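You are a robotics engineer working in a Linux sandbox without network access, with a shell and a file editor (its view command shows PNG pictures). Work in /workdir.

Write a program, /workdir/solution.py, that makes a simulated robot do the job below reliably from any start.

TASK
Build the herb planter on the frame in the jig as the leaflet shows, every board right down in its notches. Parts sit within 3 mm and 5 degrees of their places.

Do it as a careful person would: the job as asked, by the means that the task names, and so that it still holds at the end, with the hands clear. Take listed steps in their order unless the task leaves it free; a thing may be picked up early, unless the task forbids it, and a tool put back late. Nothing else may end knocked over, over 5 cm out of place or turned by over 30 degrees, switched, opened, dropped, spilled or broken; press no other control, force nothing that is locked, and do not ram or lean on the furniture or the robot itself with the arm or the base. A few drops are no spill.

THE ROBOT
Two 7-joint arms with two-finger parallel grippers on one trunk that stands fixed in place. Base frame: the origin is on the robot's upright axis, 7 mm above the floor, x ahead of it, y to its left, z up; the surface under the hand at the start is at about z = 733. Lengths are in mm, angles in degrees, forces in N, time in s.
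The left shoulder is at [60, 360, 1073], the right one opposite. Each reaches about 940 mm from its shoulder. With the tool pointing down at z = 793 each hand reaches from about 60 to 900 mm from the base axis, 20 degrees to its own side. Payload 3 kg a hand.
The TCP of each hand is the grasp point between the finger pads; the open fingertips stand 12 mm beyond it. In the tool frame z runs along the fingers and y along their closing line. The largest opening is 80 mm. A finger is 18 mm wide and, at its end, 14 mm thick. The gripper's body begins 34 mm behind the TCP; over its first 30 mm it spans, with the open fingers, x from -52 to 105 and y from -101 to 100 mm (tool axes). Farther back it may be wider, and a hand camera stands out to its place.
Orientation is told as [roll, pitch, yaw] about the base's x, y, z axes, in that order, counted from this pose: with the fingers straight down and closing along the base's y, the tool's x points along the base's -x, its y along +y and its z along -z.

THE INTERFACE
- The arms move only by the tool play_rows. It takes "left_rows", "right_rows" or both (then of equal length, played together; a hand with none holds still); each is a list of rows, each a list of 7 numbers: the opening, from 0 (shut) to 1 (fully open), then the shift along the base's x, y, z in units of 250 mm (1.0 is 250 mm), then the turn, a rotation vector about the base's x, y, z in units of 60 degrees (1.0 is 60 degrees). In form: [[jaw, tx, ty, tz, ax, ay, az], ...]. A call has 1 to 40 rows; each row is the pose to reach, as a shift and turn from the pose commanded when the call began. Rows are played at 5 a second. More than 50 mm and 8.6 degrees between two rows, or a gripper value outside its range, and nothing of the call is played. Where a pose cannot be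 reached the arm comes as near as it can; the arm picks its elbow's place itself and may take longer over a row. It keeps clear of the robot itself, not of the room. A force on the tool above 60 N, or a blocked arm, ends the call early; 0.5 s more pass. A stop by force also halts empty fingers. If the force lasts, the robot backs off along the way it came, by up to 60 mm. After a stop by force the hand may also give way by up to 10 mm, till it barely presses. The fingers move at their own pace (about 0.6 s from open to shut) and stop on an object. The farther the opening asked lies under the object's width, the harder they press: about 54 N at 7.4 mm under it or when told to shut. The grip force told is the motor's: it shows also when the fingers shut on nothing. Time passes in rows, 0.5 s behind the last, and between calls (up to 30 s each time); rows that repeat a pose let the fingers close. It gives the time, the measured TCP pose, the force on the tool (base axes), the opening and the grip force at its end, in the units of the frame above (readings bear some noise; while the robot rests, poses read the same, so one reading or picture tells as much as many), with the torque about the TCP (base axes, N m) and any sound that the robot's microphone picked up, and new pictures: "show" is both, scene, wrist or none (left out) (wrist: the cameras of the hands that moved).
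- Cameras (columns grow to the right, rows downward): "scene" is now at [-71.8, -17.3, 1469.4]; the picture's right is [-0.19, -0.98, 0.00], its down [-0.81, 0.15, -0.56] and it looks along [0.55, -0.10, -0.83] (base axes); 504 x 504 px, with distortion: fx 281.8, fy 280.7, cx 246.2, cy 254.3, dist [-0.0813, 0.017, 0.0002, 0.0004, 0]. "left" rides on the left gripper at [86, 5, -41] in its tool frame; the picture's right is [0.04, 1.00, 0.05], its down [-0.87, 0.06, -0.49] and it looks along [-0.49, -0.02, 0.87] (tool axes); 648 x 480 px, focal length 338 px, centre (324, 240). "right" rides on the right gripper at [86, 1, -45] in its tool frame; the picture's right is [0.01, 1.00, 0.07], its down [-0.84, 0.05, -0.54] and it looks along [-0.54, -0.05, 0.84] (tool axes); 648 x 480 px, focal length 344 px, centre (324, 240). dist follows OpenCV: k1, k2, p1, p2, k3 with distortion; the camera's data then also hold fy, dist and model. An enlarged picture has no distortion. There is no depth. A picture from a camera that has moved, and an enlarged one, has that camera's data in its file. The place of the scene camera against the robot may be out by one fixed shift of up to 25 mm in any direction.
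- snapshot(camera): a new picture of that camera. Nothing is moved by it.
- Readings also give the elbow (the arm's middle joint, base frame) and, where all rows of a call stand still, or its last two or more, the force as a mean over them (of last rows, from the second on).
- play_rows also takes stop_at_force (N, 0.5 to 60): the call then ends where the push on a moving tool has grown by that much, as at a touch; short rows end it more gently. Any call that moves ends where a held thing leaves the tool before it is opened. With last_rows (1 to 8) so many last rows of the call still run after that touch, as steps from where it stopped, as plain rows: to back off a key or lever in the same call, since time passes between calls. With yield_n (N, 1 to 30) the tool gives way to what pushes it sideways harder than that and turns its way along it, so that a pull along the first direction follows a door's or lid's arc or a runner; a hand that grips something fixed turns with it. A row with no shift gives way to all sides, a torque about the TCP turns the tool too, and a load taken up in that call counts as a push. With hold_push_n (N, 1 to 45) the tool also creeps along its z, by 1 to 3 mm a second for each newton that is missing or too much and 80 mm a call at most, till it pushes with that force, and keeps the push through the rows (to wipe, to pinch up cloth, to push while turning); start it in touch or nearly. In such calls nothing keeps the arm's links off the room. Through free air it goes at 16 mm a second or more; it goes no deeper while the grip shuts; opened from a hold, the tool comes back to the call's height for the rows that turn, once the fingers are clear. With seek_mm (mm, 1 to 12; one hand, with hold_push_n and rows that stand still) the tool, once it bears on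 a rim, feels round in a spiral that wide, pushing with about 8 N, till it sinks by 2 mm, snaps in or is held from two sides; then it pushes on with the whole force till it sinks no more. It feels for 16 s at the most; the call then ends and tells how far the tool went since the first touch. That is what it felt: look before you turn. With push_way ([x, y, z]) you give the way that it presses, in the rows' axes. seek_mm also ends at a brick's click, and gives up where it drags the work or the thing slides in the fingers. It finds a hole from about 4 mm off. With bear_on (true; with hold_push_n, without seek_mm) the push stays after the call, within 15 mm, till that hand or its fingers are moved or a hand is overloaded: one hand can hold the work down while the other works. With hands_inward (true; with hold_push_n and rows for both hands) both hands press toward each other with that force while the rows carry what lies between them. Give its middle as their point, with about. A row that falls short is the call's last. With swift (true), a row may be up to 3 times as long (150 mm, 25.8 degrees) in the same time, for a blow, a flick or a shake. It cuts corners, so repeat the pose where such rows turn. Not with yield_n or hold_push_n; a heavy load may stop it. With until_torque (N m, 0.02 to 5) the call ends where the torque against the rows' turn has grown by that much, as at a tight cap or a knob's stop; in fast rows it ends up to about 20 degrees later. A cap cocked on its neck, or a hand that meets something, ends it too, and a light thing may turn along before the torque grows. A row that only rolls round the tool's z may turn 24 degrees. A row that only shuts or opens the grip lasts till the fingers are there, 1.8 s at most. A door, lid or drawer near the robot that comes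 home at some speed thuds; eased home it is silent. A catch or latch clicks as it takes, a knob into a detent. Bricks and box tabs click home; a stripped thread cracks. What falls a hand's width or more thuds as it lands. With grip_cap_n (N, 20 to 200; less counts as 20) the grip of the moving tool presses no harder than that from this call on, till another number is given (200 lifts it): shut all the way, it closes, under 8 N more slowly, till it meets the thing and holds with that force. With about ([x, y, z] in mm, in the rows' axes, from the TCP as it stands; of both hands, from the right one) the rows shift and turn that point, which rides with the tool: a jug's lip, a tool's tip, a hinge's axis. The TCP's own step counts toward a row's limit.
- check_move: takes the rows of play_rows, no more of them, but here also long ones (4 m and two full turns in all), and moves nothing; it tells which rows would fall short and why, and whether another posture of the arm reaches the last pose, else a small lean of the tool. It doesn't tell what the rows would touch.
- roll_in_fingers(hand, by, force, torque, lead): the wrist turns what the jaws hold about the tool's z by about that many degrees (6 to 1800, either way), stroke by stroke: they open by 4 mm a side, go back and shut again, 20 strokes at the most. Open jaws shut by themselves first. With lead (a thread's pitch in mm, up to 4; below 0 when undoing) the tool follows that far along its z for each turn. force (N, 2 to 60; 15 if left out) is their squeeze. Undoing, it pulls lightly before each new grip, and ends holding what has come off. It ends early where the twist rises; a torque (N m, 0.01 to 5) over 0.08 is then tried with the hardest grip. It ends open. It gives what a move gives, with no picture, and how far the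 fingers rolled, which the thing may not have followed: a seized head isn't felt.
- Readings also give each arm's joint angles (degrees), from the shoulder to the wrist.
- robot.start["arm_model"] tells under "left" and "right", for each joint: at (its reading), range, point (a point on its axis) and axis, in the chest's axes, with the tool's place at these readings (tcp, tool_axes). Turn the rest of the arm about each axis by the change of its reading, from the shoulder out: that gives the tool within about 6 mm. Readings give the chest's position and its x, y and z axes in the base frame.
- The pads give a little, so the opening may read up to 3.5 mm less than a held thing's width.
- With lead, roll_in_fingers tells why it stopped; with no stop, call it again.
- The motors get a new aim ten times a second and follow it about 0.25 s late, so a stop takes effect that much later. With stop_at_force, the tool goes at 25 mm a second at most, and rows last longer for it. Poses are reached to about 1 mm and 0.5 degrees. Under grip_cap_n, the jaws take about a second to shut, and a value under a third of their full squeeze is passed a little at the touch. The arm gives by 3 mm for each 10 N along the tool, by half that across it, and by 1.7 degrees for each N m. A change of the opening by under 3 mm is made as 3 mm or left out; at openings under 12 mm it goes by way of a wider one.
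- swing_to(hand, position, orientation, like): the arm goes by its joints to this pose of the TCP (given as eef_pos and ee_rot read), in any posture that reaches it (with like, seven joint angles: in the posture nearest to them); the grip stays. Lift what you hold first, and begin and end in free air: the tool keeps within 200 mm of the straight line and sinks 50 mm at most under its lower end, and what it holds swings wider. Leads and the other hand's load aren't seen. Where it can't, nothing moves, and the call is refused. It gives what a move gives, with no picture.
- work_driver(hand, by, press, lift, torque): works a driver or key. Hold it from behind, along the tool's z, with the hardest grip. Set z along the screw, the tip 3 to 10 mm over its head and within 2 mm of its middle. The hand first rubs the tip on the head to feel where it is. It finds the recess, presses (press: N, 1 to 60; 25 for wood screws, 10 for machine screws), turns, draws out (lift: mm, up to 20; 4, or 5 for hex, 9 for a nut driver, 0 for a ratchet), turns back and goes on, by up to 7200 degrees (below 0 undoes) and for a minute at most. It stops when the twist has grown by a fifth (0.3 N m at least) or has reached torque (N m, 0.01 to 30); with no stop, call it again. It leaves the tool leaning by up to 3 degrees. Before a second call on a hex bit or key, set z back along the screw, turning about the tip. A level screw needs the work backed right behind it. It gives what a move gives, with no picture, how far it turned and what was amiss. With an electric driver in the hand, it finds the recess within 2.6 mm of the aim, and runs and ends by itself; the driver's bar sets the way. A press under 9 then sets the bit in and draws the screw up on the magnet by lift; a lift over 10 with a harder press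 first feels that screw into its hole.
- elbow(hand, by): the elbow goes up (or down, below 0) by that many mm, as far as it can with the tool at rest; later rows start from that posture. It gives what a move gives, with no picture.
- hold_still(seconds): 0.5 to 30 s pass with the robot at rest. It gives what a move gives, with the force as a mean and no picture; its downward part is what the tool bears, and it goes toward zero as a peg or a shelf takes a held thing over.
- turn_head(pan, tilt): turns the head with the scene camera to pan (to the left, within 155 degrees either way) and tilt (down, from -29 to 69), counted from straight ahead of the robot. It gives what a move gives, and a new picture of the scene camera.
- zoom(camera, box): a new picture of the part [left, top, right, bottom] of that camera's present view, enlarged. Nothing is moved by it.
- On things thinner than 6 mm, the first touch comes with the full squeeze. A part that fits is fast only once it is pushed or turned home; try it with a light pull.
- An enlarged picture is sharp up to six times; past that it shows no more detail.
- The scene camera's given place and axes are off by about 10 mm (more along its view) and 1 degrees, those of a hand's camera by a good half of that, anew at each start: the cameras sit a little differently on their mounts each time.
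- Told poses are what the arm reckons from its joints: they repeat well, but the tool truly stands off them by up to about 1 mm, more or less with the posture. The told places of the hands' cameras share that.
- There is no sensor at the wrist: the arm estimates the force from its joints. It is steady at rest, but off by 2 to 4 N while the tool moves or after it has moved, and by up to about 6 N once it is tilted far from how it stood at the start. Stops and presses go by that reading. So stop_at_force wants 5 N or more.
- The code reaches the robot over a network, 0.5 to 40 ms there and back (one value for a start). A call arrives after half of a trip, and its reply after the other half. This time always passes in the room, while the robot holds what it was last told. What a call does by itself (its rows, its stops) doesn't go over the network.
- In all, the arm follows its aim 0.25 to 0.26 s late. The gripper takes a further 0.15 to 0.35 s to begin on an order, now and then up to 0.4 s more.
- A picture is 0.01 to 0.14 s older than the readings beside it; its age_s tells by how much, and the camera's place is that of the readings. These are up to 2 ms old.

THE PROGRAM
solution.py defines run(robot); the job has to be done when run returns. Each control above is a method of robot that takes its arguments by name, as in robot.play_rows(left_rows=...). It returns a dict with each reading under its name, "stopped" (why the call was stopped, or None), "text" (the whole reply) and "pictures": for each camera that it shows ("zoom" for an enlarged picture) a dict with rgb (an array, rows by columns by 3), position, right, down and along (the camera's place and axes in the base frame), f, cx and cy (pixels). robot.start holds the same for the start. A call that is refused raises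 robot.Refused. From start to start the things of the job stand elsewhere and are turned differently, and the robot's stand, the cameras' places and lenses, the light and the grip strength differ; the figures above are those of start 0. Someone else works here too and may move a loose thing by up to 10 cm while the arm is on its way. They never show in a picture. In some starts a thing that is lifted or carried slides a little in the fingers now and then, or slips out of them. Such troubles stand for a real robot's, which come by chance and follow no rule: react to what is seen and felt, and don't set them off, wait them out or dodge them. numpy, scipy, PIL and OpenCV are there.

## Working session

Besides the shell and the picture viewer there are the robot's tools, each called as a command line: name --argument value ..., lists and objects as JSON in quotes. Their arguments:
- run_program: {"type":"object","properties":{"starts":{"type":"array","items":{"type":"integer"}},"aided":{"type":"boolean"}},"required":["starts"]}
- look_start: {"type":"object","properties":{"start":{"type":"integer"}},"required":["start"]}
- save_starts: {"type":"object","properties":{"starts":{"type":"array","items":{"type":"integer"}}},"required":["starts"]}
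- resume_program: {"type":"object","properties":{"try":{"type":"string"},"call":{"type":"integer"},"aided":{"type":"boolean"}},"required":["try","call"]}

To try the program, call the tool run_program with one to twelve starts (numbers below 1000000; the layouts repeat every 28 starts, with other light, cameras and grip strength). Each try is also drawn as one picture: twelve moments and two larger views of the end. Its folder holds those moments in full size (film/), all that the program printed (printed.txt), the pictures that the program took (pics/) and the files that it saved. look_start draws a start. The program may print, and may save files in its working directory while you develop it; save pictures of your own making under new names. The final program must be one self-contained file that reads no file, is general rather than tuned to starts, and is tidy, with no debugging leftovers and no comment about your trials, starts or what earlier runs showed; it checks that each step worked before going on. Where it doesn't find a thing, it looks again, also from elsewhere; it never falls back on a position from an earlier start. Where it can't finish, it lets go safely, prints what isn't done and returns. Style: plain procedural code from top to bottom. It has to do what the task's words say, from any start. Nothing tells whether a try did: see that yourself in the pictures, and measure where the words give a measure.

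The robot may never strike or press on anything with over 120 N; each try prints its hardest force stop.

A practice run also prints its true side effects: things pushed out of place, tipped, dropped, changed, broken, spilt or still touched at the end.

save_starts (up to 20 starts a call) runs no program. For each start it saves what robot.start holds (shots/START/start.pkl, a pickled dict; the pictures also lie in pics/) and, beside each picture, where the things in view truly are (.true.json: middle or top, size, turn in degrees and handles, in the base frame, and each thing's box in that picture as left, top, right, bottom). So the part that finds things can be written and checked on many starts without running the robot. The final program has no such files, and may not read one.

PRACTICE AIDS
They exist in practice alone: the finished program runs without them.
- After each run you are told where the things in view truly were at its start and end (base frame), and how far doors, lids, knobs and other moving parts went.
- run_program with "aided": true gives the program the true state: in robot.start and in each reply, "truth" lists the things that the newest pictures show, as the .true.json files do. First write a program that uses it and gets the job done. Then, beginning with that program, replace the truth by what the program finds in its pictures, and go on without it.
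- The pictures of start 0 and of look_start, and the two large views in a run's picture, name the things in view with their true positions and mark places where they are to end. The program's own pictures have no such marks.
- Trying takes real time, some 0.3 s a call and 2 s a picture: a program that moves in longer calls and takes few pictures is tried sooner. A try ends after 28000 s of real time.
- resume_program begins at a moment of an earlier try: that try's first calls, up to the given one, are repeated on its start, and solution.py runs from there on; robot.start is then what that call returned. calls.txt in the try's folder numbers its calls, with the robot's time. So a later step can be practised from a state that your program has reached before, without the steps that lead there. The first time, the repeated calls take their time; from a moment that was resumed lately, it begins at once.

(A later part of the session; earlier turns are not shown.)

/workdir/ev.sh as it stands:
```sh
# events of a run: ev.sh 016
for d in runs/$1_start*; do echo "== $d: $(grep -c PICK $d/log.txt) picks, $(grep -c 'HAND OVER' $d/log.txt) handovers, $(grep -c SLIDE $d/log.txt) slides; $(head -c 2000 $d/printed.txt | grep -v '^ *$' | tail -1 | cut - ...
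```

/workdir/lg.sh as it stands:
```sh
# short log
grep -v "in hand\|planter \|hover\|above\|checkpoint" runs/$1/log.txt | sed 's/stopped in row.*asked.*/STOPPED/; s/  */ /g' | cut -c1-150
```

run_program --starts '[40,42,45,47,97,38,44,67,71,74,57,61]' --aided true

```text
start 40: the program ran to its end; ended at 520 s after 309 calls; force stops 0; side effects: none; picture: runs/022_start40/film.png
truly, at the start (base frame, mm): floor slat middle [793.0, -304.0, 754.0], turned -65.0 degrees; floor slat middle [740.0, -503.0, 754.0], turned -117.0 degrees; floor slat middle [533.0, -619.0, 754.0], turned -132.0 degrees; long notched board middle [697.0, 73.0, 753.0], turned 162.0 degrees; long notched board middle [690.0, 148.0, 765.0], turned -3.0 degrees; short notched board middle [589.0, -247.0, 753.0], turned 174.0 degrees; short notched board middle [669.0, -315.0, 765.0], turned -12.0 degrees; long notched board middle [730.0, 182.0, 765.0], turned -6.0 degrees; long notched board middle [711.0, 236.0, 765.0], turned -10.0 degrees; short notched board middle [728.0, 298.0, 765.0], turned -10.0 degrees; short notched board middle [656.0, -405.0, 765.0], turned -2.0 degrees; long notched board middle [638.0, -344.0, 765.0], turned -13.0 degrees; long notched board middle [776.0, 406.0, 753.0], turned -3.0 degrees; short notched board middle [540.0, -445.0, 753.0], turned 179.0 degrees; short notched board middle [576.0, -495.0, 765.0], turned 7.0 degrees; dowelled strip middle [473.0, -30.0, 763.0], turned 68.0 degrees
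truly, at the end (base frame, mm): floor slat middle [793.0, -304.0, 754.0], turned -65.0 degrees; floor slat middle [740.0, -503.0, 754.0], turned -117.0 degrees; floor slat middle [533.0, -619.0, 754.0], turned -132.0 degrees; long notched board middle [697.0, 73.0, 753.0], turned 162.0 degrees; long notched board middle [690.0, 148.0, 765.0], turned -3.0 degrees; short notched board middle [589.0, -247.0, 753.0], turned 174.0 degrees; short notched board middle [669.0, -315.0, 765.0], turned -12.0 degrees; long notched board middle [730.0, 182.0, 765.0], turned -6.0 degrees; long notched board middle [711.0, 236.0, 765.0], turned -10.0 degrees; short notched board middle [728.0, 298.0, 765.0], turned -10.0 degrees; short notched board middle [656.0, -405.0, 765.0], turned -2.0 degrees; long notched board middle [638.0, -344.0, 765.0], turned -13.0 degrees; long notched board middle [776.0, 406.0, 753.0], turned -3.0 degrees; short notched board middle [540.0, -445.0, 753.0], turned 179.0 degrees; short notched board middle [576.0, -495.0, 765.0], turned 7.0 degrees; dowelled strip middle [473.0, -30.0, 763.0], turned 68.0 degrees

start 42: the program ran to its end; ended at 717 s after 485 calls; force stops 0; side effects: none; picture: runs/022_start42/film.png
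truly, at the start (base frame, mm): floor slat middle [914.0, -444.0, 742.0], turned 139.0 degrees; floor slat middle [795.0, -500.0, 742.0], turned -17.0 degrees; floor slat middle [758.0, -404.0, 742.0], turned -81.0 degrees; long notched board middle [503.0, -82.0, 753.0], turned 5.0 degrees; long notched board middle [611.0, -458.0, 753.0], turned 6.0 degrees; short notched board middle [626.0, -9.0, 753.0], turned 171.0 degrees; short notched board middle [620.0, 56.0, 753.0], turned 10.0 degrees; long notched board middle [418.0, -519.0, 753.0], turned 126.0 degrees; long notched board middle [655.0, 102.0, 753.0], turned 0.0 degrees; short notched board middle [609.0, -498.0, 753.0], turned 0.0 degrees; short notched board middle [603.0, -541.0, 753.0], turned -5.0 degrees; long notched board middle [675.0, 156.0, 753.0], turned 3.0 degrees; long notched board middle [585.0, 244.0, 741.0], turned -21.0 degrees; short notched board middle [489.0, -254.0, 753.0], turned 73.0 degrees; short notched board middle [576.0, -756.0, 741.0], turned 101.0 degrees; dowelled strip middle [670.0, -609.0, 751.0], turned -3.0 degrees
truly, at the end (base frame, mm): floor slat middle [657.0, -222.0, 762.0], turned 0.0 degrees; long notched board middle [710.0, -222.0, 762.0], turned 90.0 degrees; long notched board middle [605.0, -222.0, 762.0], turned 90.0 degrees; short notched board middle [657.0, -131.0, 781.0], turned -180.0 degrees; short notched board middle [657.0, -130.0, 820.0], turned 0.0 degrees; long notched board middle [605.0, -222.0, 801.0], turned -90.0 degrees; long notched board middle [710.0, -222.0, 801.0], turned -90.0 degrees; short notched board middle [658.0, -313.0, 820.0], turned 0.0 degrees; short notched board middle [658.0, -313.0, 858.0], turned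 0.0 degrees; long notched board middle [710.0, -222.0, 839.0], turned -90.0 degrees; long notched board middle [604.0, -222.0, 839.0], turned 90.0 degrees; short notched board middle [658.0, -313.0, 781.0], turned 0.0 degrees; short notched board middle [657.0, -131.0, 858.0], turned -180.0 degrees; dowelled strip middle [605.0, -221.0, 875.0], turned 90.0 degrees; dowelled strip middle [711.0, -222.0, 875.0], turned 90.0 degrees; dark cap rail middle [605.0, -221.0, 885.0], turned 91.0 degrees

start 45: the program ran to its end; ended at 887 s after 584 calls; force stops 0; side effects: none; picture: runs/022_start45/film.png
truly, at the start (base frame, mm): floor slat middle [842.0, -360.0, 741.0], turned -143.0 degrees; floor slat middle [940.0, -424.0, 741.0], turned -172.0 degrees; floor slat middle [834.0, -448.0, 741.0], turned 157.0 degrees; long notched board middle [708.0, 8.0, 740.0], turned 177.0 degrees; long notched board middle [419.0, 11.0, 752.0], turned -74.0 degrees; short notched board middle [680.0, -301.0, 752.0], turned 0.0 degrees; short notched board middle [627.0, 189.0, 752.0], turned -13.0 degrees; long notched board middle [400.0, -245.0, 752.0], turned -121.0 degrees; long notched board middle [600.0, -343.0, 752.0], turned -23.0 degrees; short notched board middle [561.0, -414.0, 752.0], turned -12.0 degrees; short notched board middle [609.0, -479.0, 752.0], turned -3.0 degrees; long notched board middle [766.0, 258.0, 740.0], turned -8.0 degrees; long notched board middle [776.0, 361.0, 740.0], turned 19.0 degrees; short notched board middle [493.0, -540.0, 740.0], turned 149.0 degrees; short notched board middle [723.0, -661.0, 740.0], turned 124.0 degrees; dowelled strip middle [715.0, 81.0, 750.0], turned 174.0 degrees
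truly, at the end (base frame, mm): long notched board middle [633.0, -141.0, 761.0], turned -94.0 degrees; long notched board middle [737.0, -149.0, 798.0], turned -94.0 degrees; short notched board middle [678.0, -234.0, 780.0], turned -4.0 degrees; short notched board middle [692.0, -56.0, 817.0], turned 176.0 degrees; long notched board middle [634.0, -141.0, 798.0], turned -94.0 degrees; long notched board middle [736.0, -149.0, 761.0], turned 86.0 degrees; short notched board middle [692.0, -56.0, 780.0], turned -4.0 degrees; short notched board middle [678.0, -234.0, 817.0], turned -4.0 degrees; long notched board middle [736.0, -149.0, 836.0], turned 86.0 degrees; long notched board middle [633.0, -141.0, 836.0], turned 86.0 degrees; short notched board middle [678.0, -234.0, 855.0], turned -4.0 degrees; short notched board middle [692.0, -56.0, 855.0], turned -4.0 degrees; dowelled strip middle [736.0, -149.0, 871.0], turned 85.0 degrees; dowelled strip middle [634.0, -141.0, 871.0], turned -94.0 degrees; dark cap rail middle [736.0, -148.0, 881.0], turned -95.0 degrees; dark cap rail middle [634.0, -140.0, 881.0], turned -94.0 degrees

start 47: the program ran to its end; ended at 856 s after 573 calls; force stops 0; side effects: none; picture: runs/022_start47/film.png
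truly, at the start (base frame, mm): floor slat middle [802.0, -351.0, 740.0], turned 20.0 degrees; floor slat middle [839.0, -437.0, 740.0], turned 39.0 degrees; floor slat middle [781.0, -614.0, 740.0], turned -6.0 degrees; long notched board middle [789.0, 28.0, 739.0], turned 172.0 degrees; long notched board middle [745.0, 108.0, 739.0], turned 177.0 degrees; short notched board middle [730.0, 156.0, 751.0], turned 176.0 degrees; short notched board middle [605.0, -489.0, 751.0], turned 4.0 degrees; long notched board middle [612.0, -250.0, 751.0], turned 172.0 degrees; long notched board middle [802.0, 194.0, 739.0], turned 172.0 degrees; short notched board middle [430.0, -138.0, 751.0], turned -10.0 degrees; short notched board middle [488.0, -398.0, 751.0], turned -10.0 degrees; long notched board middle [624.0, -315.0, 751.0], turned -18.0 degrees; long notched board middle [703.0, 417.0, 739.0], turned 98.0 degrees; short notched board middle [507.0, 64.0, 751.0], turned -85.0 degrees; short notched board middle [622.0, -606.0, 739.0], turned -78.0 degrees; dowelled strip middle [750.0, 266.0, 749.0], turned 4.0 degrees
truly, at the end (base frame, mm): floor slat middle [701.0, -56.0, 760.0], turned -8.0 degrees; floor slat middle [692.0, -113.0, 760.0], turned -8.0 degrees; floor slat middle [685.0, -170.0, 760.0], turned -8.0 degrees; long notched board middle [641.0, -107.0, 799.0], turned 82.0 degrees; long notched board middle [746.0, -122.0, 799.0], turned 82.0 degrees; short notched board middle [680.0, -204.0, 818.0], turned 172.0 degrees; short notched board middle [680.0, -204.0, 857.0], turned -9.0 degrees; long notched board middle [746.0, -121.0, 760.0], turned -98.0 degrees; long notched board middle [746.0, -122.0, 837.0], turned -98.0 degrees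; short notched board middle [707.0, -24.0, 780.0], turned 172.0 degrees; short notched board middle [707.0, -23.0, 818.0], turned 172.0 degrees; long notched board middle [641.0, -106.0, 760.0], turned 82.0 degrees; long notched board middle [641.0, -106.0, 837.0], turned -98.0 degrees; short notched board middle [681.0, -205.0, 780.0], turned 172.0 degrees; short notched board middle [707.0, -23.0, 857.0], turned -9.0 degrees; dowelled strip middle [641.0, -106.0, 873.0], turned -99.0 degrees

start 97: the program ran to its end; ended at 980 s after 656 calls; force stops 0; side effects: none; picture: runs/022_start97/film.png
truly, at the start (base frame, mm): floor slat middle [929.0, -417.0, 741.0], turned 39.0 degrees; floor slat middle [821.0, -285.0, 741.0], turned -168.0 degrees; floor slat middle [806.0, -379.0, 741.0], turned -102.0 degrees; long notched board middle [619.0, 89.0, 752.0], turned 21.0 degrees; long notched board middle [680.0, 161.0, 752.0], turned -3.0 degrees; short notched board middle [616.0, -258.0, 752.0], turned -5.0 degrees; short notched board middle [567.0, -310.0, 752.0], turned 17.0 degrees; long notched board middle [708.0, 203.0, 740.0], turned 175.0 degrees; long notched board middle [742.0, 260.0, 740.0], turned -1.0 degrees; short notched board middle [637.0, -344.0, 752.0], turned 8.0 degrees; short notched board middle [445.0, -211.0, 752.0], turned -77.0 degrees; long notched board middle [618.0, -408.0, 752.0], turned 171.0 degrees; long notched board middle [717.0, 421.0, 740.0], turned -5.0 degrees; short notched board middle [501.0, -454.0, 740.0], turned 180.0 degrees; short notched board middle [589.0, -571.0, 740.0], turned 45.0 degrees; dowelled strip middle [438.0, 56.0, 749.0], turned -75.0 degrees
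truly, at the end (base frame, mm): floor slat middle [656.0, -127.0, 760.0], turned 179.0 degrees; floor slat middle [657.0, -16.0, 760.0], turned 179.0 degrees; floor slat middle [657.0, -71.0, 760.0], turned 179.0 degrees; long notched board middle [707.0, -72.0, 760.0], turned 89.0 degrees; long notched board middle [606.0, -70.0, 760.0], turned -91.0 degrees; short notched board middle [655.0, -159.0, 779.0], turned -1.0 degrees; short notched board middle [655.0, -159.0, 816.0], turned -1.0 degrees; long notched board middle [606.0, -70.0, 797.0], turned 89.0 degrees; long notched board middle [707.0, -72.0, 834.0], turned 89.0 degrees; short notched board middle [658.0, 17.0, 816.0], turned -1.0 degrees; short notched board middle [658.0, 17.0, 779.0], turned -1.0 degrees; long notched board middle [707.0, -72.0, 797.0], turned -91.0 degrees; long notched board middle [605.0, -71.0, 834.0], turned 89.0 degrees; short notched board middle [655.0, -159.0, 852.0], turned 180.0 degrees; short notched board middle [657.0, 17.0, 852.0], turned 0.0 degrees; dowelled strip middle [707.0, -71.0, 868.0], turned -91.0 degrees

start 38: the program ran to its end; ended at 750 s after 504 calls; force stops 0; side effects: none; picture: runs/022_start38/film.png
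truly, at the start (base frame, mm): floor slat middle [819.0, -122.0, 740.0], turned -67.0 degrees; floor slat middle [773.0, -262.0, 740.0], turned 40.0 degrees; floor slat middle [903.0, -216.0, 740.0], turned -34.0 degrees; long notched board middle [491.0, 364.0, 752.0], turned -172.0 degrees; long notched board middle [397.0, -163.0, 752.0], turned 172.0 degrees; short notched board middle [613.0, -136.0, 752.0], turned 4.0 degrees; short notched board middle [662.0, 227.0, 752.0], turned 179.0 degrees; long notched board middle [636.0, 324.0, 752.0], turned -3.0 degrees; long notched board middle [623.0, 276.0, 752.0], turned -178.0 degrees; short notched board middle [628.0, -233.0, 739.0], turned -176.0 degrees; short notched board middle [591.0, -291.0, 752.0], turned -4.0 degrees; long notched board middle [664.0, 456.0, 752.0], turned 26.0 degrees; long notched board middle [542.0, 506.0, 739.0], turned 9.0 degrees; short notched board middle [438.0, 169.0, 752.0], turned -100.0 degrees; short notched board middle [812.0, -400.0, 739.0], turned -162.0 degrees; dowelled strip middle [667.0, -186.0, 749.0], turned -177.0 degrees
truly, at the end (base frame, mm): long notched board middle [616.0, 46.0, 800.0], turned 95.0 degrees; long notched board middle [723.0, 56.0, 800.0], turned 95.0 degrees; short notched board middle [661.0, 143.0, 780.0], turned -175.0 degrees; short notched board middle [678.0, -42.0, 780.0], turned 5.0 degrees; long notched board middle [616.0, 46.0, 761.0], turned -85.0 degrees; long notched board middle [723.0, 56.0, 761.0], turned 95.0 degrees; short notched board middle [678.0, -42.0, 858.0], turned -175.0 degrees; short notched board middle [660.0, 143.0, 819.0], turned -175.0 degrees; long notched board middle [723.0, 55.0, 839.0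], turned -85.0 degrees; long notched board middle [616.0, 46.0, 839.0], turned 95.0 degrees; short notched board middle [678.0, -41.0, 819.0], turned -175.0 degrees; short notched board middle [661.0, 143.0, 858.0], turned -175.0 degrees; dowelled strip middle [723.0, 55.0, 875.0], turned -85.0 degrees; dowelled strip middle [615.0, 46.0, 875.0], turned 95.0 degrees; dark cap rail middle [724.0, 56.0, 885.0], turned -85.0 degrees; dark cap rail middle [615.0, 46.0, 885.0], turned 95.0 degrees

start 44: the program ran to its end; ended at 756 s after 511 calls; force stops 0; side effects: none; picture: runs/022_start44/film.png
truly, at the start (base frame, mm): floor slat middle [782.0, -356.0, 741.0], turned -41.0 degrees; floor slat middle [819.0, -454.0, 741.0], turned -20.0 degrees; floor slat middle [621.0, -632.0, 741.0], turned -86.0 degrees; long notched board middle [553.0, -514.0, 753.0], turned 177.0 degrees; long notched board middle [621.0, -7.0, 753.0], turned 1.0 degrees; short notched board middle [571.0, -372.0, 753.0], turned -4.0 degrees; short notched board middle [621.0, 23.0, 753.0], turned -179.0 degrees; long notched board middle [367.0, -275.0, 753.0], turned -16.0 degrees; long notched board middle [675.0, 142.0, 753.0], turned -4.0 degrees; short notched board middle [531.0, -462.0, 740.0], turned -180.0 degrees; short notched board middle [367.0, -166.0, 753.0], turned -42.0 degrees; long notched board middle [746.0, 189.0, 753.0], turned -3.0 degrees; long notched board middle [648.0, 280.0, 740.0], turned -178.0 degrees; short notched board middle [596.0, -562.0, 753.0], turned 4.0 degrees; short notched board middle [378.0, -526.0, 740.0], turned 93.0 degrees; dowelled strip middle [570.0, -407.0, 750.0], turned -5.0 degrees
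truly, at the end (base frame, mm): long notched board middle [688.0, -190.0, 802.0], turned -93.0 degrees; long notched board middle [578.0, -184.0, 762.0], turned -93.0 degrees; short notched board middle [628.0, -282.0, 782.0], turned -3.0 degrees; short notched board middle [637.0, -92.0, 782.0], turned 177.0 degrees; long notched board middle [688.0, -190.0, 762.0], turned 87.0 degrees; long notched board middle [578.0, -184.0, 802.0], turned -93.0 degrees; short notched board middle [629.0, -282.0, 863.0], turned -3.0 degrees; short notched board middle [628.0, -282.0, 822.0], turned -3.0 degrees; long notched board middle [688.0, -190.0, 843.0], turned -93.0 degrees; long notched board middle [578.0, -184.0, 843.0], turned -93.0 degrees; short notched board middle [638.0, -92.0, 823.0], turned -3.0 degrees; short notched board middle [638.0, -92.0, 863.0], turned 177.0 degrees; dowelled strip middle [689.0, -190.0, 880.0], turned 87.0 degrees; dowelled strip middle [578.0, -184.0, 880.0], turned -93.0 degrees; dark cap rail middle [579.0, -184.0, 890.0], turned 87.0 degrees; dark cap rail middle [689.0, -189.0, 890.0], turned 87.0 degrees

start 67: the program ran to its end; ended at 739 s after 504 calls; force stops 0; side effects: none; picture: runs/022_start67/film.png
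truly, at the start (base frame, mm): floor slat middle [813.0, -452.0, 749.0], turned -8.0 degrees; floor slat middle [758.0, -515.0, 749.0], turned -9.0 degrees; floor slat middle [701.0, -682.0, 749.0], turned 112.0 degrees; long notched board middle [743.0, -78.0, 761.0], turned -10.0 degrees; long notched board middle [558.0, -61.0, 761.0], turned -106.0 degrees; short notched board middle [599.0, -390.0, 761.0], turned -22.0 degrees; short notched board middle [590.0, -426.0, 761.0], turned -26.0 degrees; long notched board middle [798.0, 44.0, 761.0], turned -6.0 degrees; long notched board middle [746.0, 95.0, 761.0], turned 3.0 degrees; short notched board middle [602.0, -497.0, 761.0], turned -2.0 degrees; short notched board middle [592.0, -546.0, 761.0], turned 12.0 degrees; long notched board middle [753.0, 176.0, 761.0], turned -16.0 degrees; long notched board middle [897.0, 270.0, 748.0], turned 160.0 degrees; short notched board middle [400.0, -528.0, 748.0], turned 164.0 degrees; short notched board middle [525.0, -753.0, 748.0], turned 23.0 degrees; dowelled strip middle [754.0, 8.0, 758.0], turned 168.0 degrees
truly, at the end (base frame, mm): floor slat middle [697.0, -222.0, 769.0], turned -13.0 degrees; floor slat middle [684.0, -278.0, 769.0], turned 167.0 degrees; long notched board middle [748.0, -234.0, 770.0], turned 77.0 degrees; long notched board middle [646.0, -210.0, 770.0], turned -103.0 degrees; short notched board middle [677.0, -310.0, 789.0], turned -13.0 degrees; short notched board middle [718.0, -134.0, 789.0], turned -13.0 degrees; long notched board middle [749.0, -234.0, 808.0], turned -103.0 degrees; long notched board middle [647.0, -211.0, 808.0], turned -103.0 degrees; short notched board middle [677.0, -311.0, 827.0], turned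 -13.0 degrees; short notched board middle [718.0, -134.0, 827.0], turned -13.0 degrees; long notched board middle [749.0, -235.0, 846.0], turned -103.0 degrees; long notched board middle [646.0, -211.0, 846.0], turned -103.0 degrees; short notched board middle [677.0, -311.0, 865.0], turned -13.0 degrees; short notched board middle [718.0, -134.0, 865.0], turned -13.0 degrees; dowelled strip middle [749.0, -234.0, 881.0], turned 77.0 degrees; dowelled strip middle [647.0, -210.0, 881.0], turned -103.0 degrees

start 71: the program ran to its end; ended at 707 s after 470 calls; force stops 0; side effects: none; picture: runs/022_start71/film.png
truly, at the start (base frame, mm): floor slat middle [846.0, -458.0, 757.0], turned -78.0 degrees; floor slat middle [692.0, -562.0, 757.0], turned 159.0 degrees; floor slat middle [808.0, -604.0, 757.0], turned -77.0 degrees; long notched board middle [753.0, 77.0, 769.0], turned -2.0 degrees; long notched board middle [654.0, -394.0, 769.0], turned -2.0 degrees; short notched board middle [706.0, 169.0, 769.0], turned 177.0 degrees; short notched board middle [657.0, -345.0, 769.0], turned -3.0 degrees; long notched board middle [645.0, -292.0, 769.0], turned 168.0 degrees; long notched board middle [666.0, 214.0, 769.0], turned -7.0 degrees; short notched board middle [440.0, -52.0, 769.0], turned 146.0 degrees; short notched board middle [700.0, -431.0, 769.0], turned -1.0 degrees; long notched board middle [696.0, 267.0, 769.0], turned -8.0 degrees; long notched board middle [731.0, 409.0, 769.0], turned -60.0 degrees; short notched board middle [699.0, 129.0, 769.0], turned 180.0 degrees; short notched board middle [581.0, -663.0, 755.0], turned -14.0 degrees; dowelled strip middle [573.0, -477.0, 766.0], turned 1.0 degrees
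truly, at the end (base frame, mm): floor slat middle [691.0, -123.0, 779.0], turned 179.0 degrees; long notched board middle [632.0, -123.0, 779.0], turned -91.0 degrees; long notched board middle [751.0, -125.0, 822.0], turned 89.0 degrees; short notched board middle [693.0, -22.0, 844.0], turned -1.0 degrees; short notched board middle [690.0, -226.0, 801.0], turned -1.0 degrees; long notched board middle [750.0, -125.0, 779.0], turned -91.0 degrees; long notched board middle [632.0, -123.0, 822.0], turned -91.0 degrees; short notched board middle [693.0, -21.0, 801.0], turned -1.0 degrees; short notched board middle [691.0, -226.0, 887.0], turned -1.0 degrees; long notched board middle [751.0, -125.0, 865.0], turned 89.0 degrees; long notched board middle [633.0, -123.0, 865.0], turned -91.0 degrees; short notched board middle [690.0, -227.0, 844.0], turned -1.0 degrees; short notched board middle [693.0, -21.0, 887.0], turned -1.0 degrees; dowelled strip middle [633.0, -122.0, 906.0], turned 89.0 degrees; dowelled strip middle [751.0, -124.0, 906.0], turned -91.0 degrees; dark cap rail middle [750.0, -124.0, 917.0], turned 89.0 degrees

start 74: the program ran to its end; ended at 882 s after 573 calls; force stops 0; side effects: none; picture: runs/022_start74/film.png
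truly, at the start (base frame, mm): floor slat middle [804.0, -287.0, 753.0], turned 85.0 degrees; floor slat middle [939.0, -378.0, 753.0], turned 14.0 degrees; floor slat middle [773.0, -483.0, 753.0], turned 134.0 degrees; long notched board middle [753.0, 68.0, 752.0], turned 3.0 degrees; long notched board middle [611.0, 127.0, 752.0], turned -174.0 degrees; short notched board middle [674.0, -285.0, 764.0], turned -13.0 degrees; short notched board middle [621.0, -339.0, 764.0], turned 0.0 degrees; long notched board middle [630.0, -375.0, 764.0], turned -4.0 degrees; long notched board middle [693.0, 220.0, 764.0], turned 5.0 degrees; short notched board middle [632.0, 177.0, 764.0], turned 1.0 degrees; short notched board middle [400.0, -81.0, 764.0], turned -77.0 degrees; long notched board middle [625.0, 271.0, 764.0], turned 1.0 degrees; long notched board middle [781.0, 391.0, 752.0], turned -166.0 degrees; short notched board middle [635.0, -485.0, 764.0], turned -2.0 degrees; short notched board middle [664.0, -583.0, 752.0], turned 120.0 degrees; dowelled strip middle [664.0, -428.0, 761.0], turned 7.0 degrees
truly, at the end (base frame, mm): floor slat middle [673.0, -149.0, 772.0], turned -176.0 degrees; floor slat middle [669.0, -93.0, 772.0], turned -177.0 degrees; long notched board middle [721.0, -89.0, 848.0], turned -86.0 degrees; long notched board middle [721.0, -90.0, 772.0], turned 94.0 degrees; short notched board middle [675.0, -182.0, 791.0], turned 4.0 degrees; short notched board middle [663.0, -3.0, 791.0], turned 4.0 degrees; long notched board middle [617.0, -96.0, 772.0], turned 94.0 degrees; long notched board middle [721.0, -89.0, 810.0], turned 94.0 degrees; short notched board middle [675.0, -182.0, 829.0], turned -176.0 degrees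; short notched board middle [663.0, -3.0, 829.0], turned 4.0 degrees; long notched board middle [617.0, -96.0, 810.0], turned -86.0 degrees; long notched board middle [617.0, -96.0, 848.0], turned -86.0 degrees; short notched board middle [675.0, -182.0, 866.0], turned 4.0 degrees; short notched board middle [663.0, -3.0, 866.0], turned -176.0 degrees; dowelled strip middle [618.0, -95.0, 883.0], turned 94.0 degrees; dowelled strip middle [721.0, -88.0, 883.0], turned 94.0 degrees

start 57: the program ran to its end; ended at 687 s after 463 calls; force stops 0; side effects: none; picture: runs/022_start57/film.png
truly, at the start (base frame, mm): floor slat middle [799.0, -443.0, 739.0], turned -6.0 degrees; floor slat middle [799.0, -589.0, 739.0], turned -146.0 degrees; floor slat middle [582.0, -743.0, 739.0], turned -50.0 degrees; long notched board middle [589.0, -32.0, 752.0], turned 6.0 degrees; long notched board middle [596.0, -578.0, 752.0], turned -171.0 degrees; short notched board middle [573.0, 129.0, 752.0], turned 177.0 degrees; short notched board middle [629.0, -413.0, 752.0], turned 9.0 degrees; long notched board middle [653.0, 173.0, 752.0], turned 178.0 degrees; long notched board middle [629.0, -361.0, 752.0], turned 177.0 degrees; short notched board middle [620.0, -462.0, 752.0], turned 7.0 degrees; short notched board middle [538.0, -520.0, 738.0], turned 1.0 degrees; long notched board middle [400.0, -398.0, 752.0], turned -107.0 degrees; long notched board middle [388.0, -170.0, 752.0], turned -166.0 degrees; short notched board middle [656.0, 13.0, 752.0], turned -170.0 degrees; short notched board middle [648.0, 88.0, 752.0], turned 174.0 degrees; dowelled strip middle [591.0, -625.0, 749.0], turned -169.0 degrees
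truly, at the end (base frame, mm): floor slat middle [663.0, -131.0, 762.0], turned 0.0 degrees; floor slat middle [663.0, -194.0, 762.0], turned -179.0 degrees; floor slat middle [664.0, -258.0, 762.0], turned 0.0 degrees; long notched board middle [604.0, -194.0, 762.0], turned 90.0 degrees; long notched board middle [604.0, -194.0, 848.0], turned -90.0 degrees; short notched board middle [663.0, -296.0, 869.0], turned 0.0 degrees; short notched board middle [663.0, -92.0, 784.0], turned 0.0 degrees; long notched board middle [722.0, -194.0, 848.0], turned 90.0 degrees; long notched board middle [722.0, -194.0, 762.0], turned -90.0 degrees; short notched board middle [663.0, -296.0, 827.0], turned 0.0 degrees; short notched board middle [663.0, -92.0, 869.0], turned 0.0 degrees; long notched board middle [604.0, -194.0, 805.0], turned -90.0 degrees; long notched board middle [722.0, -194.0, 805.0], turned -90.0 degrees; short notched board middle [664.0, -296.0, 784.0], turned -180.0 degrees; short notched board middle [663.0, -92.0, 827.0], turned 0.0 degrees; dowelled strip middle [722.0, -194.0, 888.0], turned -90.0 degrees

start 61: the program ran to its end; ended at 783 s after 513 calls; force stops 0; side effects: none; picture: runs/022_start61/film.png
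truly, at the start (base frame, mm): floor slat middle [806.0, -358.0, 750.0], turned 104.0 degrees; floor slat middle [897.0, -469.0, 750.0], turned 85.0 degrees; floor slat middle [728.0, -549.0, 750.0], turned -95.0 degrees; long notched board middle [696.0, 59.0, 761.0], turned -15.0 degrees; long notched board middle [481.0, -9.0, 761.0], turned 93.0 degrees; short notched board middle [681.0, -281.0, 761.0], turned -12.0 degrees; short notched board middle [715.0, 211.0, 761.0], turned 178.0 degrees; long notched board middle [708.0, 176.0, 761.0], turned -7.0 degrees; long notched board middle [572.0, -333.0, 761.0], turned 171.0 degrees; short notched board middle [370.0, -253.0, 761.0], turned -23.0 degrees; short notched board middle [577.0, -413.0, 761.0], turned -16.0 degrees; long notched board middle [532.0, -467.0, 761.0], turned 165.0 degrees; long notched board middle [739.0, 376.0, 749.0], turned 154.0 degrees; short notched board middle [733.0, 268.0, 761.0], turned 175.0 degrees; short notched board middle [466.0, -573.0, 749.0], turned 149.0 degrees; dowelled strip middle [667.0, 127.0, 759.0], turned -23.0 degrees
truly, at the end (base frame, mm): long notched board middle [729.0, -109.0, 771.0], turned -97.0 degrees; long notched board middle [621.0, -96.0, 771.0], turned 83.0 degrees; short notched board middle [664.0, -196.0, 790.0], turned -7.0 degrees; short notched board middle [664.0, -196.0, 830.0], turned -6.0 degrees; long notched board middle [621.0, -97.0, 810.0], turned -96.0 degrees; long notched board middle [729.0, -109.0, 810.0], turned -96.0 degrees; short notched board middle [685.0, -10.0, 830.0], turned 174.0 degrees; short notched board middle [686.0, -10.0, 790.0], turned -7.0 degrees; long notched board middle [728.0, -109.0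, 850.0], turned -97.0 degrees; long notched board middle [621.0, -97.0, 850.0], turned -97.0 degrees; short notched board middle [664.0, -196.0, 869.0], turned -6.0 degrees; short notched board middle [686.0, -10.0, 869.0], turned 174.0 degrees; dowelled strip middle [728.0, -109.0, 886.0], turned -97.0 degrees; dowelled strip middle [621.0, -97.0, 886.0], turned 83.0 degrees; dark cap rail middle [728.0, -108.0, 897.0], turned 83.0 degrees; dark cap rail middle [621.0, -97.0, 897.0], turned -97.0 degrees
```

```bash
cd /workdir && bash ev.sh 022 150; bash lg.sh 022_start40 | head -40
```

```text
== runs/022_start38: 22 picks, 3 handovers, 0 slides; The planter is built.
 57 83.0 loose [3, 6, 6, 2, 2] [0.78 0.78 0.79] 0.83 0
 215 333.1 WOUND left [4.8, 34.6, 48.2, 119.1, -22.5, 53.0, 45.1] [377.24 -70.65 848.95] [496.21 50.01 67.86]
 396 596.7 WOUND right [-11.8, 4.7, 52.0, 137.9, 88.7, 21.7, -37.9] [477.74 -6.4 964.32] [396.93 25.62 -1.87]
 398 598.5 WOUND right [-12.0, 4.7, 51.9, 137.9, 89.4, 22.3, -38.7] [477.74 -6.4 964.32] [396.93 25.62 -1.87]
 399 599.3 SWING right [-12.0, 4.7, 51.9, 137.9, 89.4, 22.3, -38.7]
 504 750.0 END 19
== runs/022_start40: 5 picks, 0 handovers, 1 slides; Not done: dev stop; 19 parts are not fitted.
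 57 82.3 FALLEN long [698.03 72.87 753.79] [ 0. -1. 0.] 0.81 280.56
 57 82.3 FALLEN long [777.45 406.36 753.79] [-0. 1. -0.] 0.75 250.63
 57 82.3 loose [3, 6, 6, 2, 2] [0.75 0.78 0.79] 0.87 0
 74 141.4 SETBACK the part could not be gripped
 126 203.7 loose [3, 6, 6, 2, 2] [0.8 0.8 0.81] 0.87 0
 133 231.9 SETBACK the part could not be gripped
 186 295.2 FALLEN strip [473.22 -29.62 756.38] [0. 0. 1.] 0.86 184.77
 186 295.2 loose [3, 6, 6, 2, 2] [0.74 0.79 0.79] 0.87 0
 193 336.5 SETBACK the part could not be gripped
 245 398.5 loose [3, 6, 6, 2, 2] [0.76 0.79 0.79] 0.87 0
 252 427.6 SETBACK the part could not be gripped
 300 487.1 loose [3, 6, 6, 2, 2] [0.8 0.81 0.81] 0.87 0
 307 514.8 SETBACK the part could not be gripped
 309 520.2 END 0
== runs/022_start42: 22 picks, 2 handovers, 1 slides; The planter is built.
 55 74.4 FALLEN short [627.1 -8.66 752.9 ] [ 0. -0. -1.] 0.82 306.78
 55 74.4 FALLEN long [585.87 244.65 740.67] [-0. -1. 0.] 0.7 174.88
 55 74.4 loose [3, 6, 6, 2, 2] [0.7 0.78 0.78] 0.87 0
 387 569.5 DETOUR [-11.7, -53.4, 3.0, 162.9, 2.6, 70.5, -70.9] [ 525.88 -419.63 821.41] [array([278.82, 8.97, 2.66]), array([401.26, 69.46, 116.36])]
 398 586.4 DETOUR [1.8, 20.6, -7.6, 139.0, 162.0, 20.2, 13.7] [ 447.35 -482.13 807.32] [array([315.58, 9.31, 36.94]), array([404.37, 66.3 , 99.45])]
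 399 588.6 SWING right [3.2, -15.2, 0.1, 155.7, 67.9, -1.5, 113.9]
 415 621.0 WOUND right [-37.5, 26.9, 47.6, 110.8, -21.1, 72.7, 9.0] [ 595.96 -312.86 934.05] [532.63 69.44 -39.94]
 485 717.2 END 19
== runs/022_start44: 24 picks, 3 handovers, 1 slides; The planter is built.
 55 74.2 loose [3, 6, 6, 2, 2] [0.77 0.78 0.8 ] 0.86 0
 511 755.7 END 19
== runs/022_start45: 26 picks, 5 handovers, 1 slides; The planter is built.
 52 72.3 FALLEN long [418.99 11.07 752.55] [-0. -0. -1.] 0.85 328.4
 52 72.3 loose [3, 6, 6, 2, 2] [0.81 0.81 0.84] 0.86 0
 103 178.4 WOUND right [-93.5, 33.0, 58.5, 138.7, -20.2, 37.5, -111.2] [ 466.76 -555.8 823.23] [409.26 39.56 100.14]
 584 887.4 END 19
== runs/022_start47: 25 picks, 5 handovers, 0 slides; The planter is built.
 51 71.5 loose [3, 6, 6, 2, 2] [0.72 0.76 0.77] 0.85 0
 573 855.9 END 19
== runs/022_start57: 21 picks, 1 handovers, 2 slides; The planter is built.
 54 74.5 loose [3, 6, 6, 2, 2] [0.81 0.81 0.82] 0.84 0
 463 686.9 END 19
== runs/022_start61: 22 picks, 2 handovers, 3 slides; The planter is built.
 62 88.5 loose [3, 6, 6, 2, 2] [0.72 0.77 0.8 ] 0.83 0
 513 783.1 END 19
== runs/022_start67: 23 picks, 3 handovers, 1 slides; The planter is built.
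 57 79.1 loose [3, 6, 6, 2, 2] [0.81 0.82 0.83] 0.85 0
 504 738.9 END 19
== runs/022_start71: 21 picks, 1 handovers, 1 slides; The planter is built.
 51 74.7 loose [3, 6, 6, 2, 2] [0.84 0.85 0.85] 0.88 0
 470 706.8 END 19
== runs/022_start74: 26 picks, 4 handovers, 1 slides; The planter is built.
 57 83.8 loose [3, 6, 6, 2, 2] [0.76 0.78 0.79] 0.82 0
 123 207.1 WOUND right [-73.2, 16.8, 50.2, 150.9, 10.1, 28.0, -126.2] [ 442.1 -464.39 817.51] [350. 33.03 99.43]
 182 304.2 WOUND right [-28.7, -8.9, 66.7, 143.4, 83.7, 41.2, -28.6] [425.01 -5.59 976.2 ] [372.19 33.76 -15.55]
 183 305.0 SWING right [-28.7, -8.8, 66.7, 143.3, 83.7, 41.2, -28.6]
 573 882.2 END 19
== runs/022_start97: 25 picks, 5 handovers, 1 slides; The planter is built.
 58 84.0 loose [3, 6, 6, 2, 2] [0.83 0.84 0.85] 0.87 0
 83 153.3 SETBACK things are not where they were
 132 213.0 loose [3, 6, 6, 2, 2] [0.82 0.82 0.82] 0.87 0
 515 781.2 STOP stopped in row 4 (right hand): the held thing left the tool
 515 781.2 SETBACK the right hand was stopped: stopped in row 4 (right hand): the held thing left the tool
 563 838.5 loose [0, 0, 0, 2, 2] [0.81 0.83 0.86] 0.87 15
 656 980.4 END 19
 37 48.6 fingers right [-0.57 1.43 -4.57] [ 0.37 -3.76 1.06] 1.26
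 37 48.6 fingers left [ 5.81 -1.32 -4.48] [0.38 0.84 0.84] 1.47
 57 82.3 FALLEN long [698.03 72.87 753.79] [ 0. -1. 0.] 0.81 280.56
 57 82.3 FALLEN long [777.45 406.36 753.79] [-0. 1. -0.] 0.75 250.63
 57 82.3 loose [3, 6, 6, 2, 2] [0.75 0.78 0.79] 0.87 0
 57 82.3 SLIDE right cap [ 873.95 -127.73 777.38] [ 0.56 -0.31 -0.77] [-8.66 -5. 0. ]
 60 118.5 confirm cap [-1.2 0.61 -0. 0. -0. 0.1 ] 0.81 False
 62 122.1 feel [ 0.87 0.13 3.52 0.04 -0.25 -0.16] [-1.3, 0.3, 8.1] None
 63 123.5 slid [ 1.53 1.33 6.9 0. -0.46 0. ] [1.1, 2.6, 12.8] None
 65 125.2 confirm cap [-2.26 -1.33 -0.01 0. -0. 0.05] 0.79 False
 65 125.2 PICK right cap 2 [868.21 -86.78 754.74] grip [-41.99 2.66 21.32] jaw 31.71 cost 17.6 False
 70 134.6 confirm cap [ 0.25 -1.03 0. 0. -0. -0.16] 0.81 False
 72 138.6 feel [ 1.1 0.18 9.3 0.08 -0.04 0.13] [-0.7, 0.2, 3.0] STOPPED
 74 141.4 SETBACK the part could not be gripped
 126 203.7 loose [3, 6, 6, 2, 2] [0.8 0.8 0.81] 0.87 0
 126 203.7 PICK right cap 2 [868.7 -87.13 754.75] grip [-41.99 2.66 21.32] jaw 31.71 cost 17.61 False
 129 225.3 confirm cap [-0.71 -0.96 0. 0. -0. -0.15] 0.81 False
 131 229.1 feel [ 0.65 0.26 9.09 -0.21 0.08 0.25] [0.1, 1.3, 1.9] STOPPED
 133 231.9 SETBACK the part could not be gripped
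 186 295.2 FALLEN strip [473.22 -29.62 756.38] [0. 0. 1.] 0.86 184.77
 186 295.2 loose [3, 6, 6, 2, 2] [0.74 0.79 0.79] 0.87 0
 186 295.2 PICK right cap 2 [868.77 -86.69 754.75] grip [-41.99 2.66 21.32] jaw 31.71 cost 17.61 False
 189 329.9 confirm cap [-0.94 -0.81 0. 0. -0. -0.09] 0.8 False
 191 333.7 feel [ 0.61 -0.14 9.29 0.27 -0.15 0.14] [0.4, 2.4, 2.6] STOPPED
 193 336.5 SETBACK the part could not be gripped
 245 398.5 loose [3, 6, 6, 2, 2] [0.76 0.79 0.79] 0.87 0
 245 398.5 PICK right cap 2 [869.55 -86.4 754.75] grip [-41.99 2.66 21.32] jaw 31.71 cost 17.62 False
 248 421.0 confirm cap [-0.57 -0.6 0. 0. -0. -0.08] 0.81 False
 250 424.8 feel [ 0.71 -0.17 9.29 0.27 -0.25 0.05] [0.6, 1.0, 3.0] STOPPED
 252 427.6 SETBACK the part could not be gripped
 300 487.1 loose [3, 6, 6, 2, 2] [0.8 0.81 0.81] 0.87 0
 300 487.1 PICK right cap 2 [869.75 -86.19 754.75] grip [-41.99 2.66 21.32] jaw 31.71 cost 17.62 False
 303 508.7 confirm cap [-0.57 -0.72 0. 0. -0. -0.08] 0.82 False
 305 512.0 feel [-0.44 -0.47 9.19 -0.11 0.17 0.12] [-0.9, -0.2, 2.4] STOPPED
 307 514.8 SETBACK the part could not be gripped
 309 520.2 END 0
```

```bash
cd /workdir && python rv2.py 022_start40:60 022_start40:65 022_start40:70 022_start40:129; cat rv2.py; sed -n 68,75p runs/022_start40/calls.txt | cut -c1-250
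```

```text
# python rv2.py run:call ... -> /tmp/v.png
from rv import *
ims=[]
for a in sys.argv[1:]:
    run,c=a.split(':'); R=runviews(run); v=use(R[int(c)]); its=[*world.fixed[:2],*world.built,*world.loose]
    if world.held[v.hand]: its.append(thing(world.held[v.hand].kind,v.tool@world.held[v.hand].pose))
    k=2 if len(sys.argv)<3 else 1.1 if len(sys.argv)<6 else 0.8
    ims.append(draw(v,its,k))
n=1 if len(ims)==1 else 2 if len(ims)<5 else 3
while len(ims)%n: ims.append(ims[0]*0)
Image.fromarray(np.vstack([np.hstack(ims[i:i+n]) for i in range(0,len(ims),n)])).save('/tmp/v.png')
68 133.8 s play_rows
69 134.6 s elbow
70 134.7 s snapshot
71 135.8 s play_rows
72 138.6 s play_rows
73 139.5 s play_rows
74 141.4 s play_rows
75 146.0 s play_rows
```

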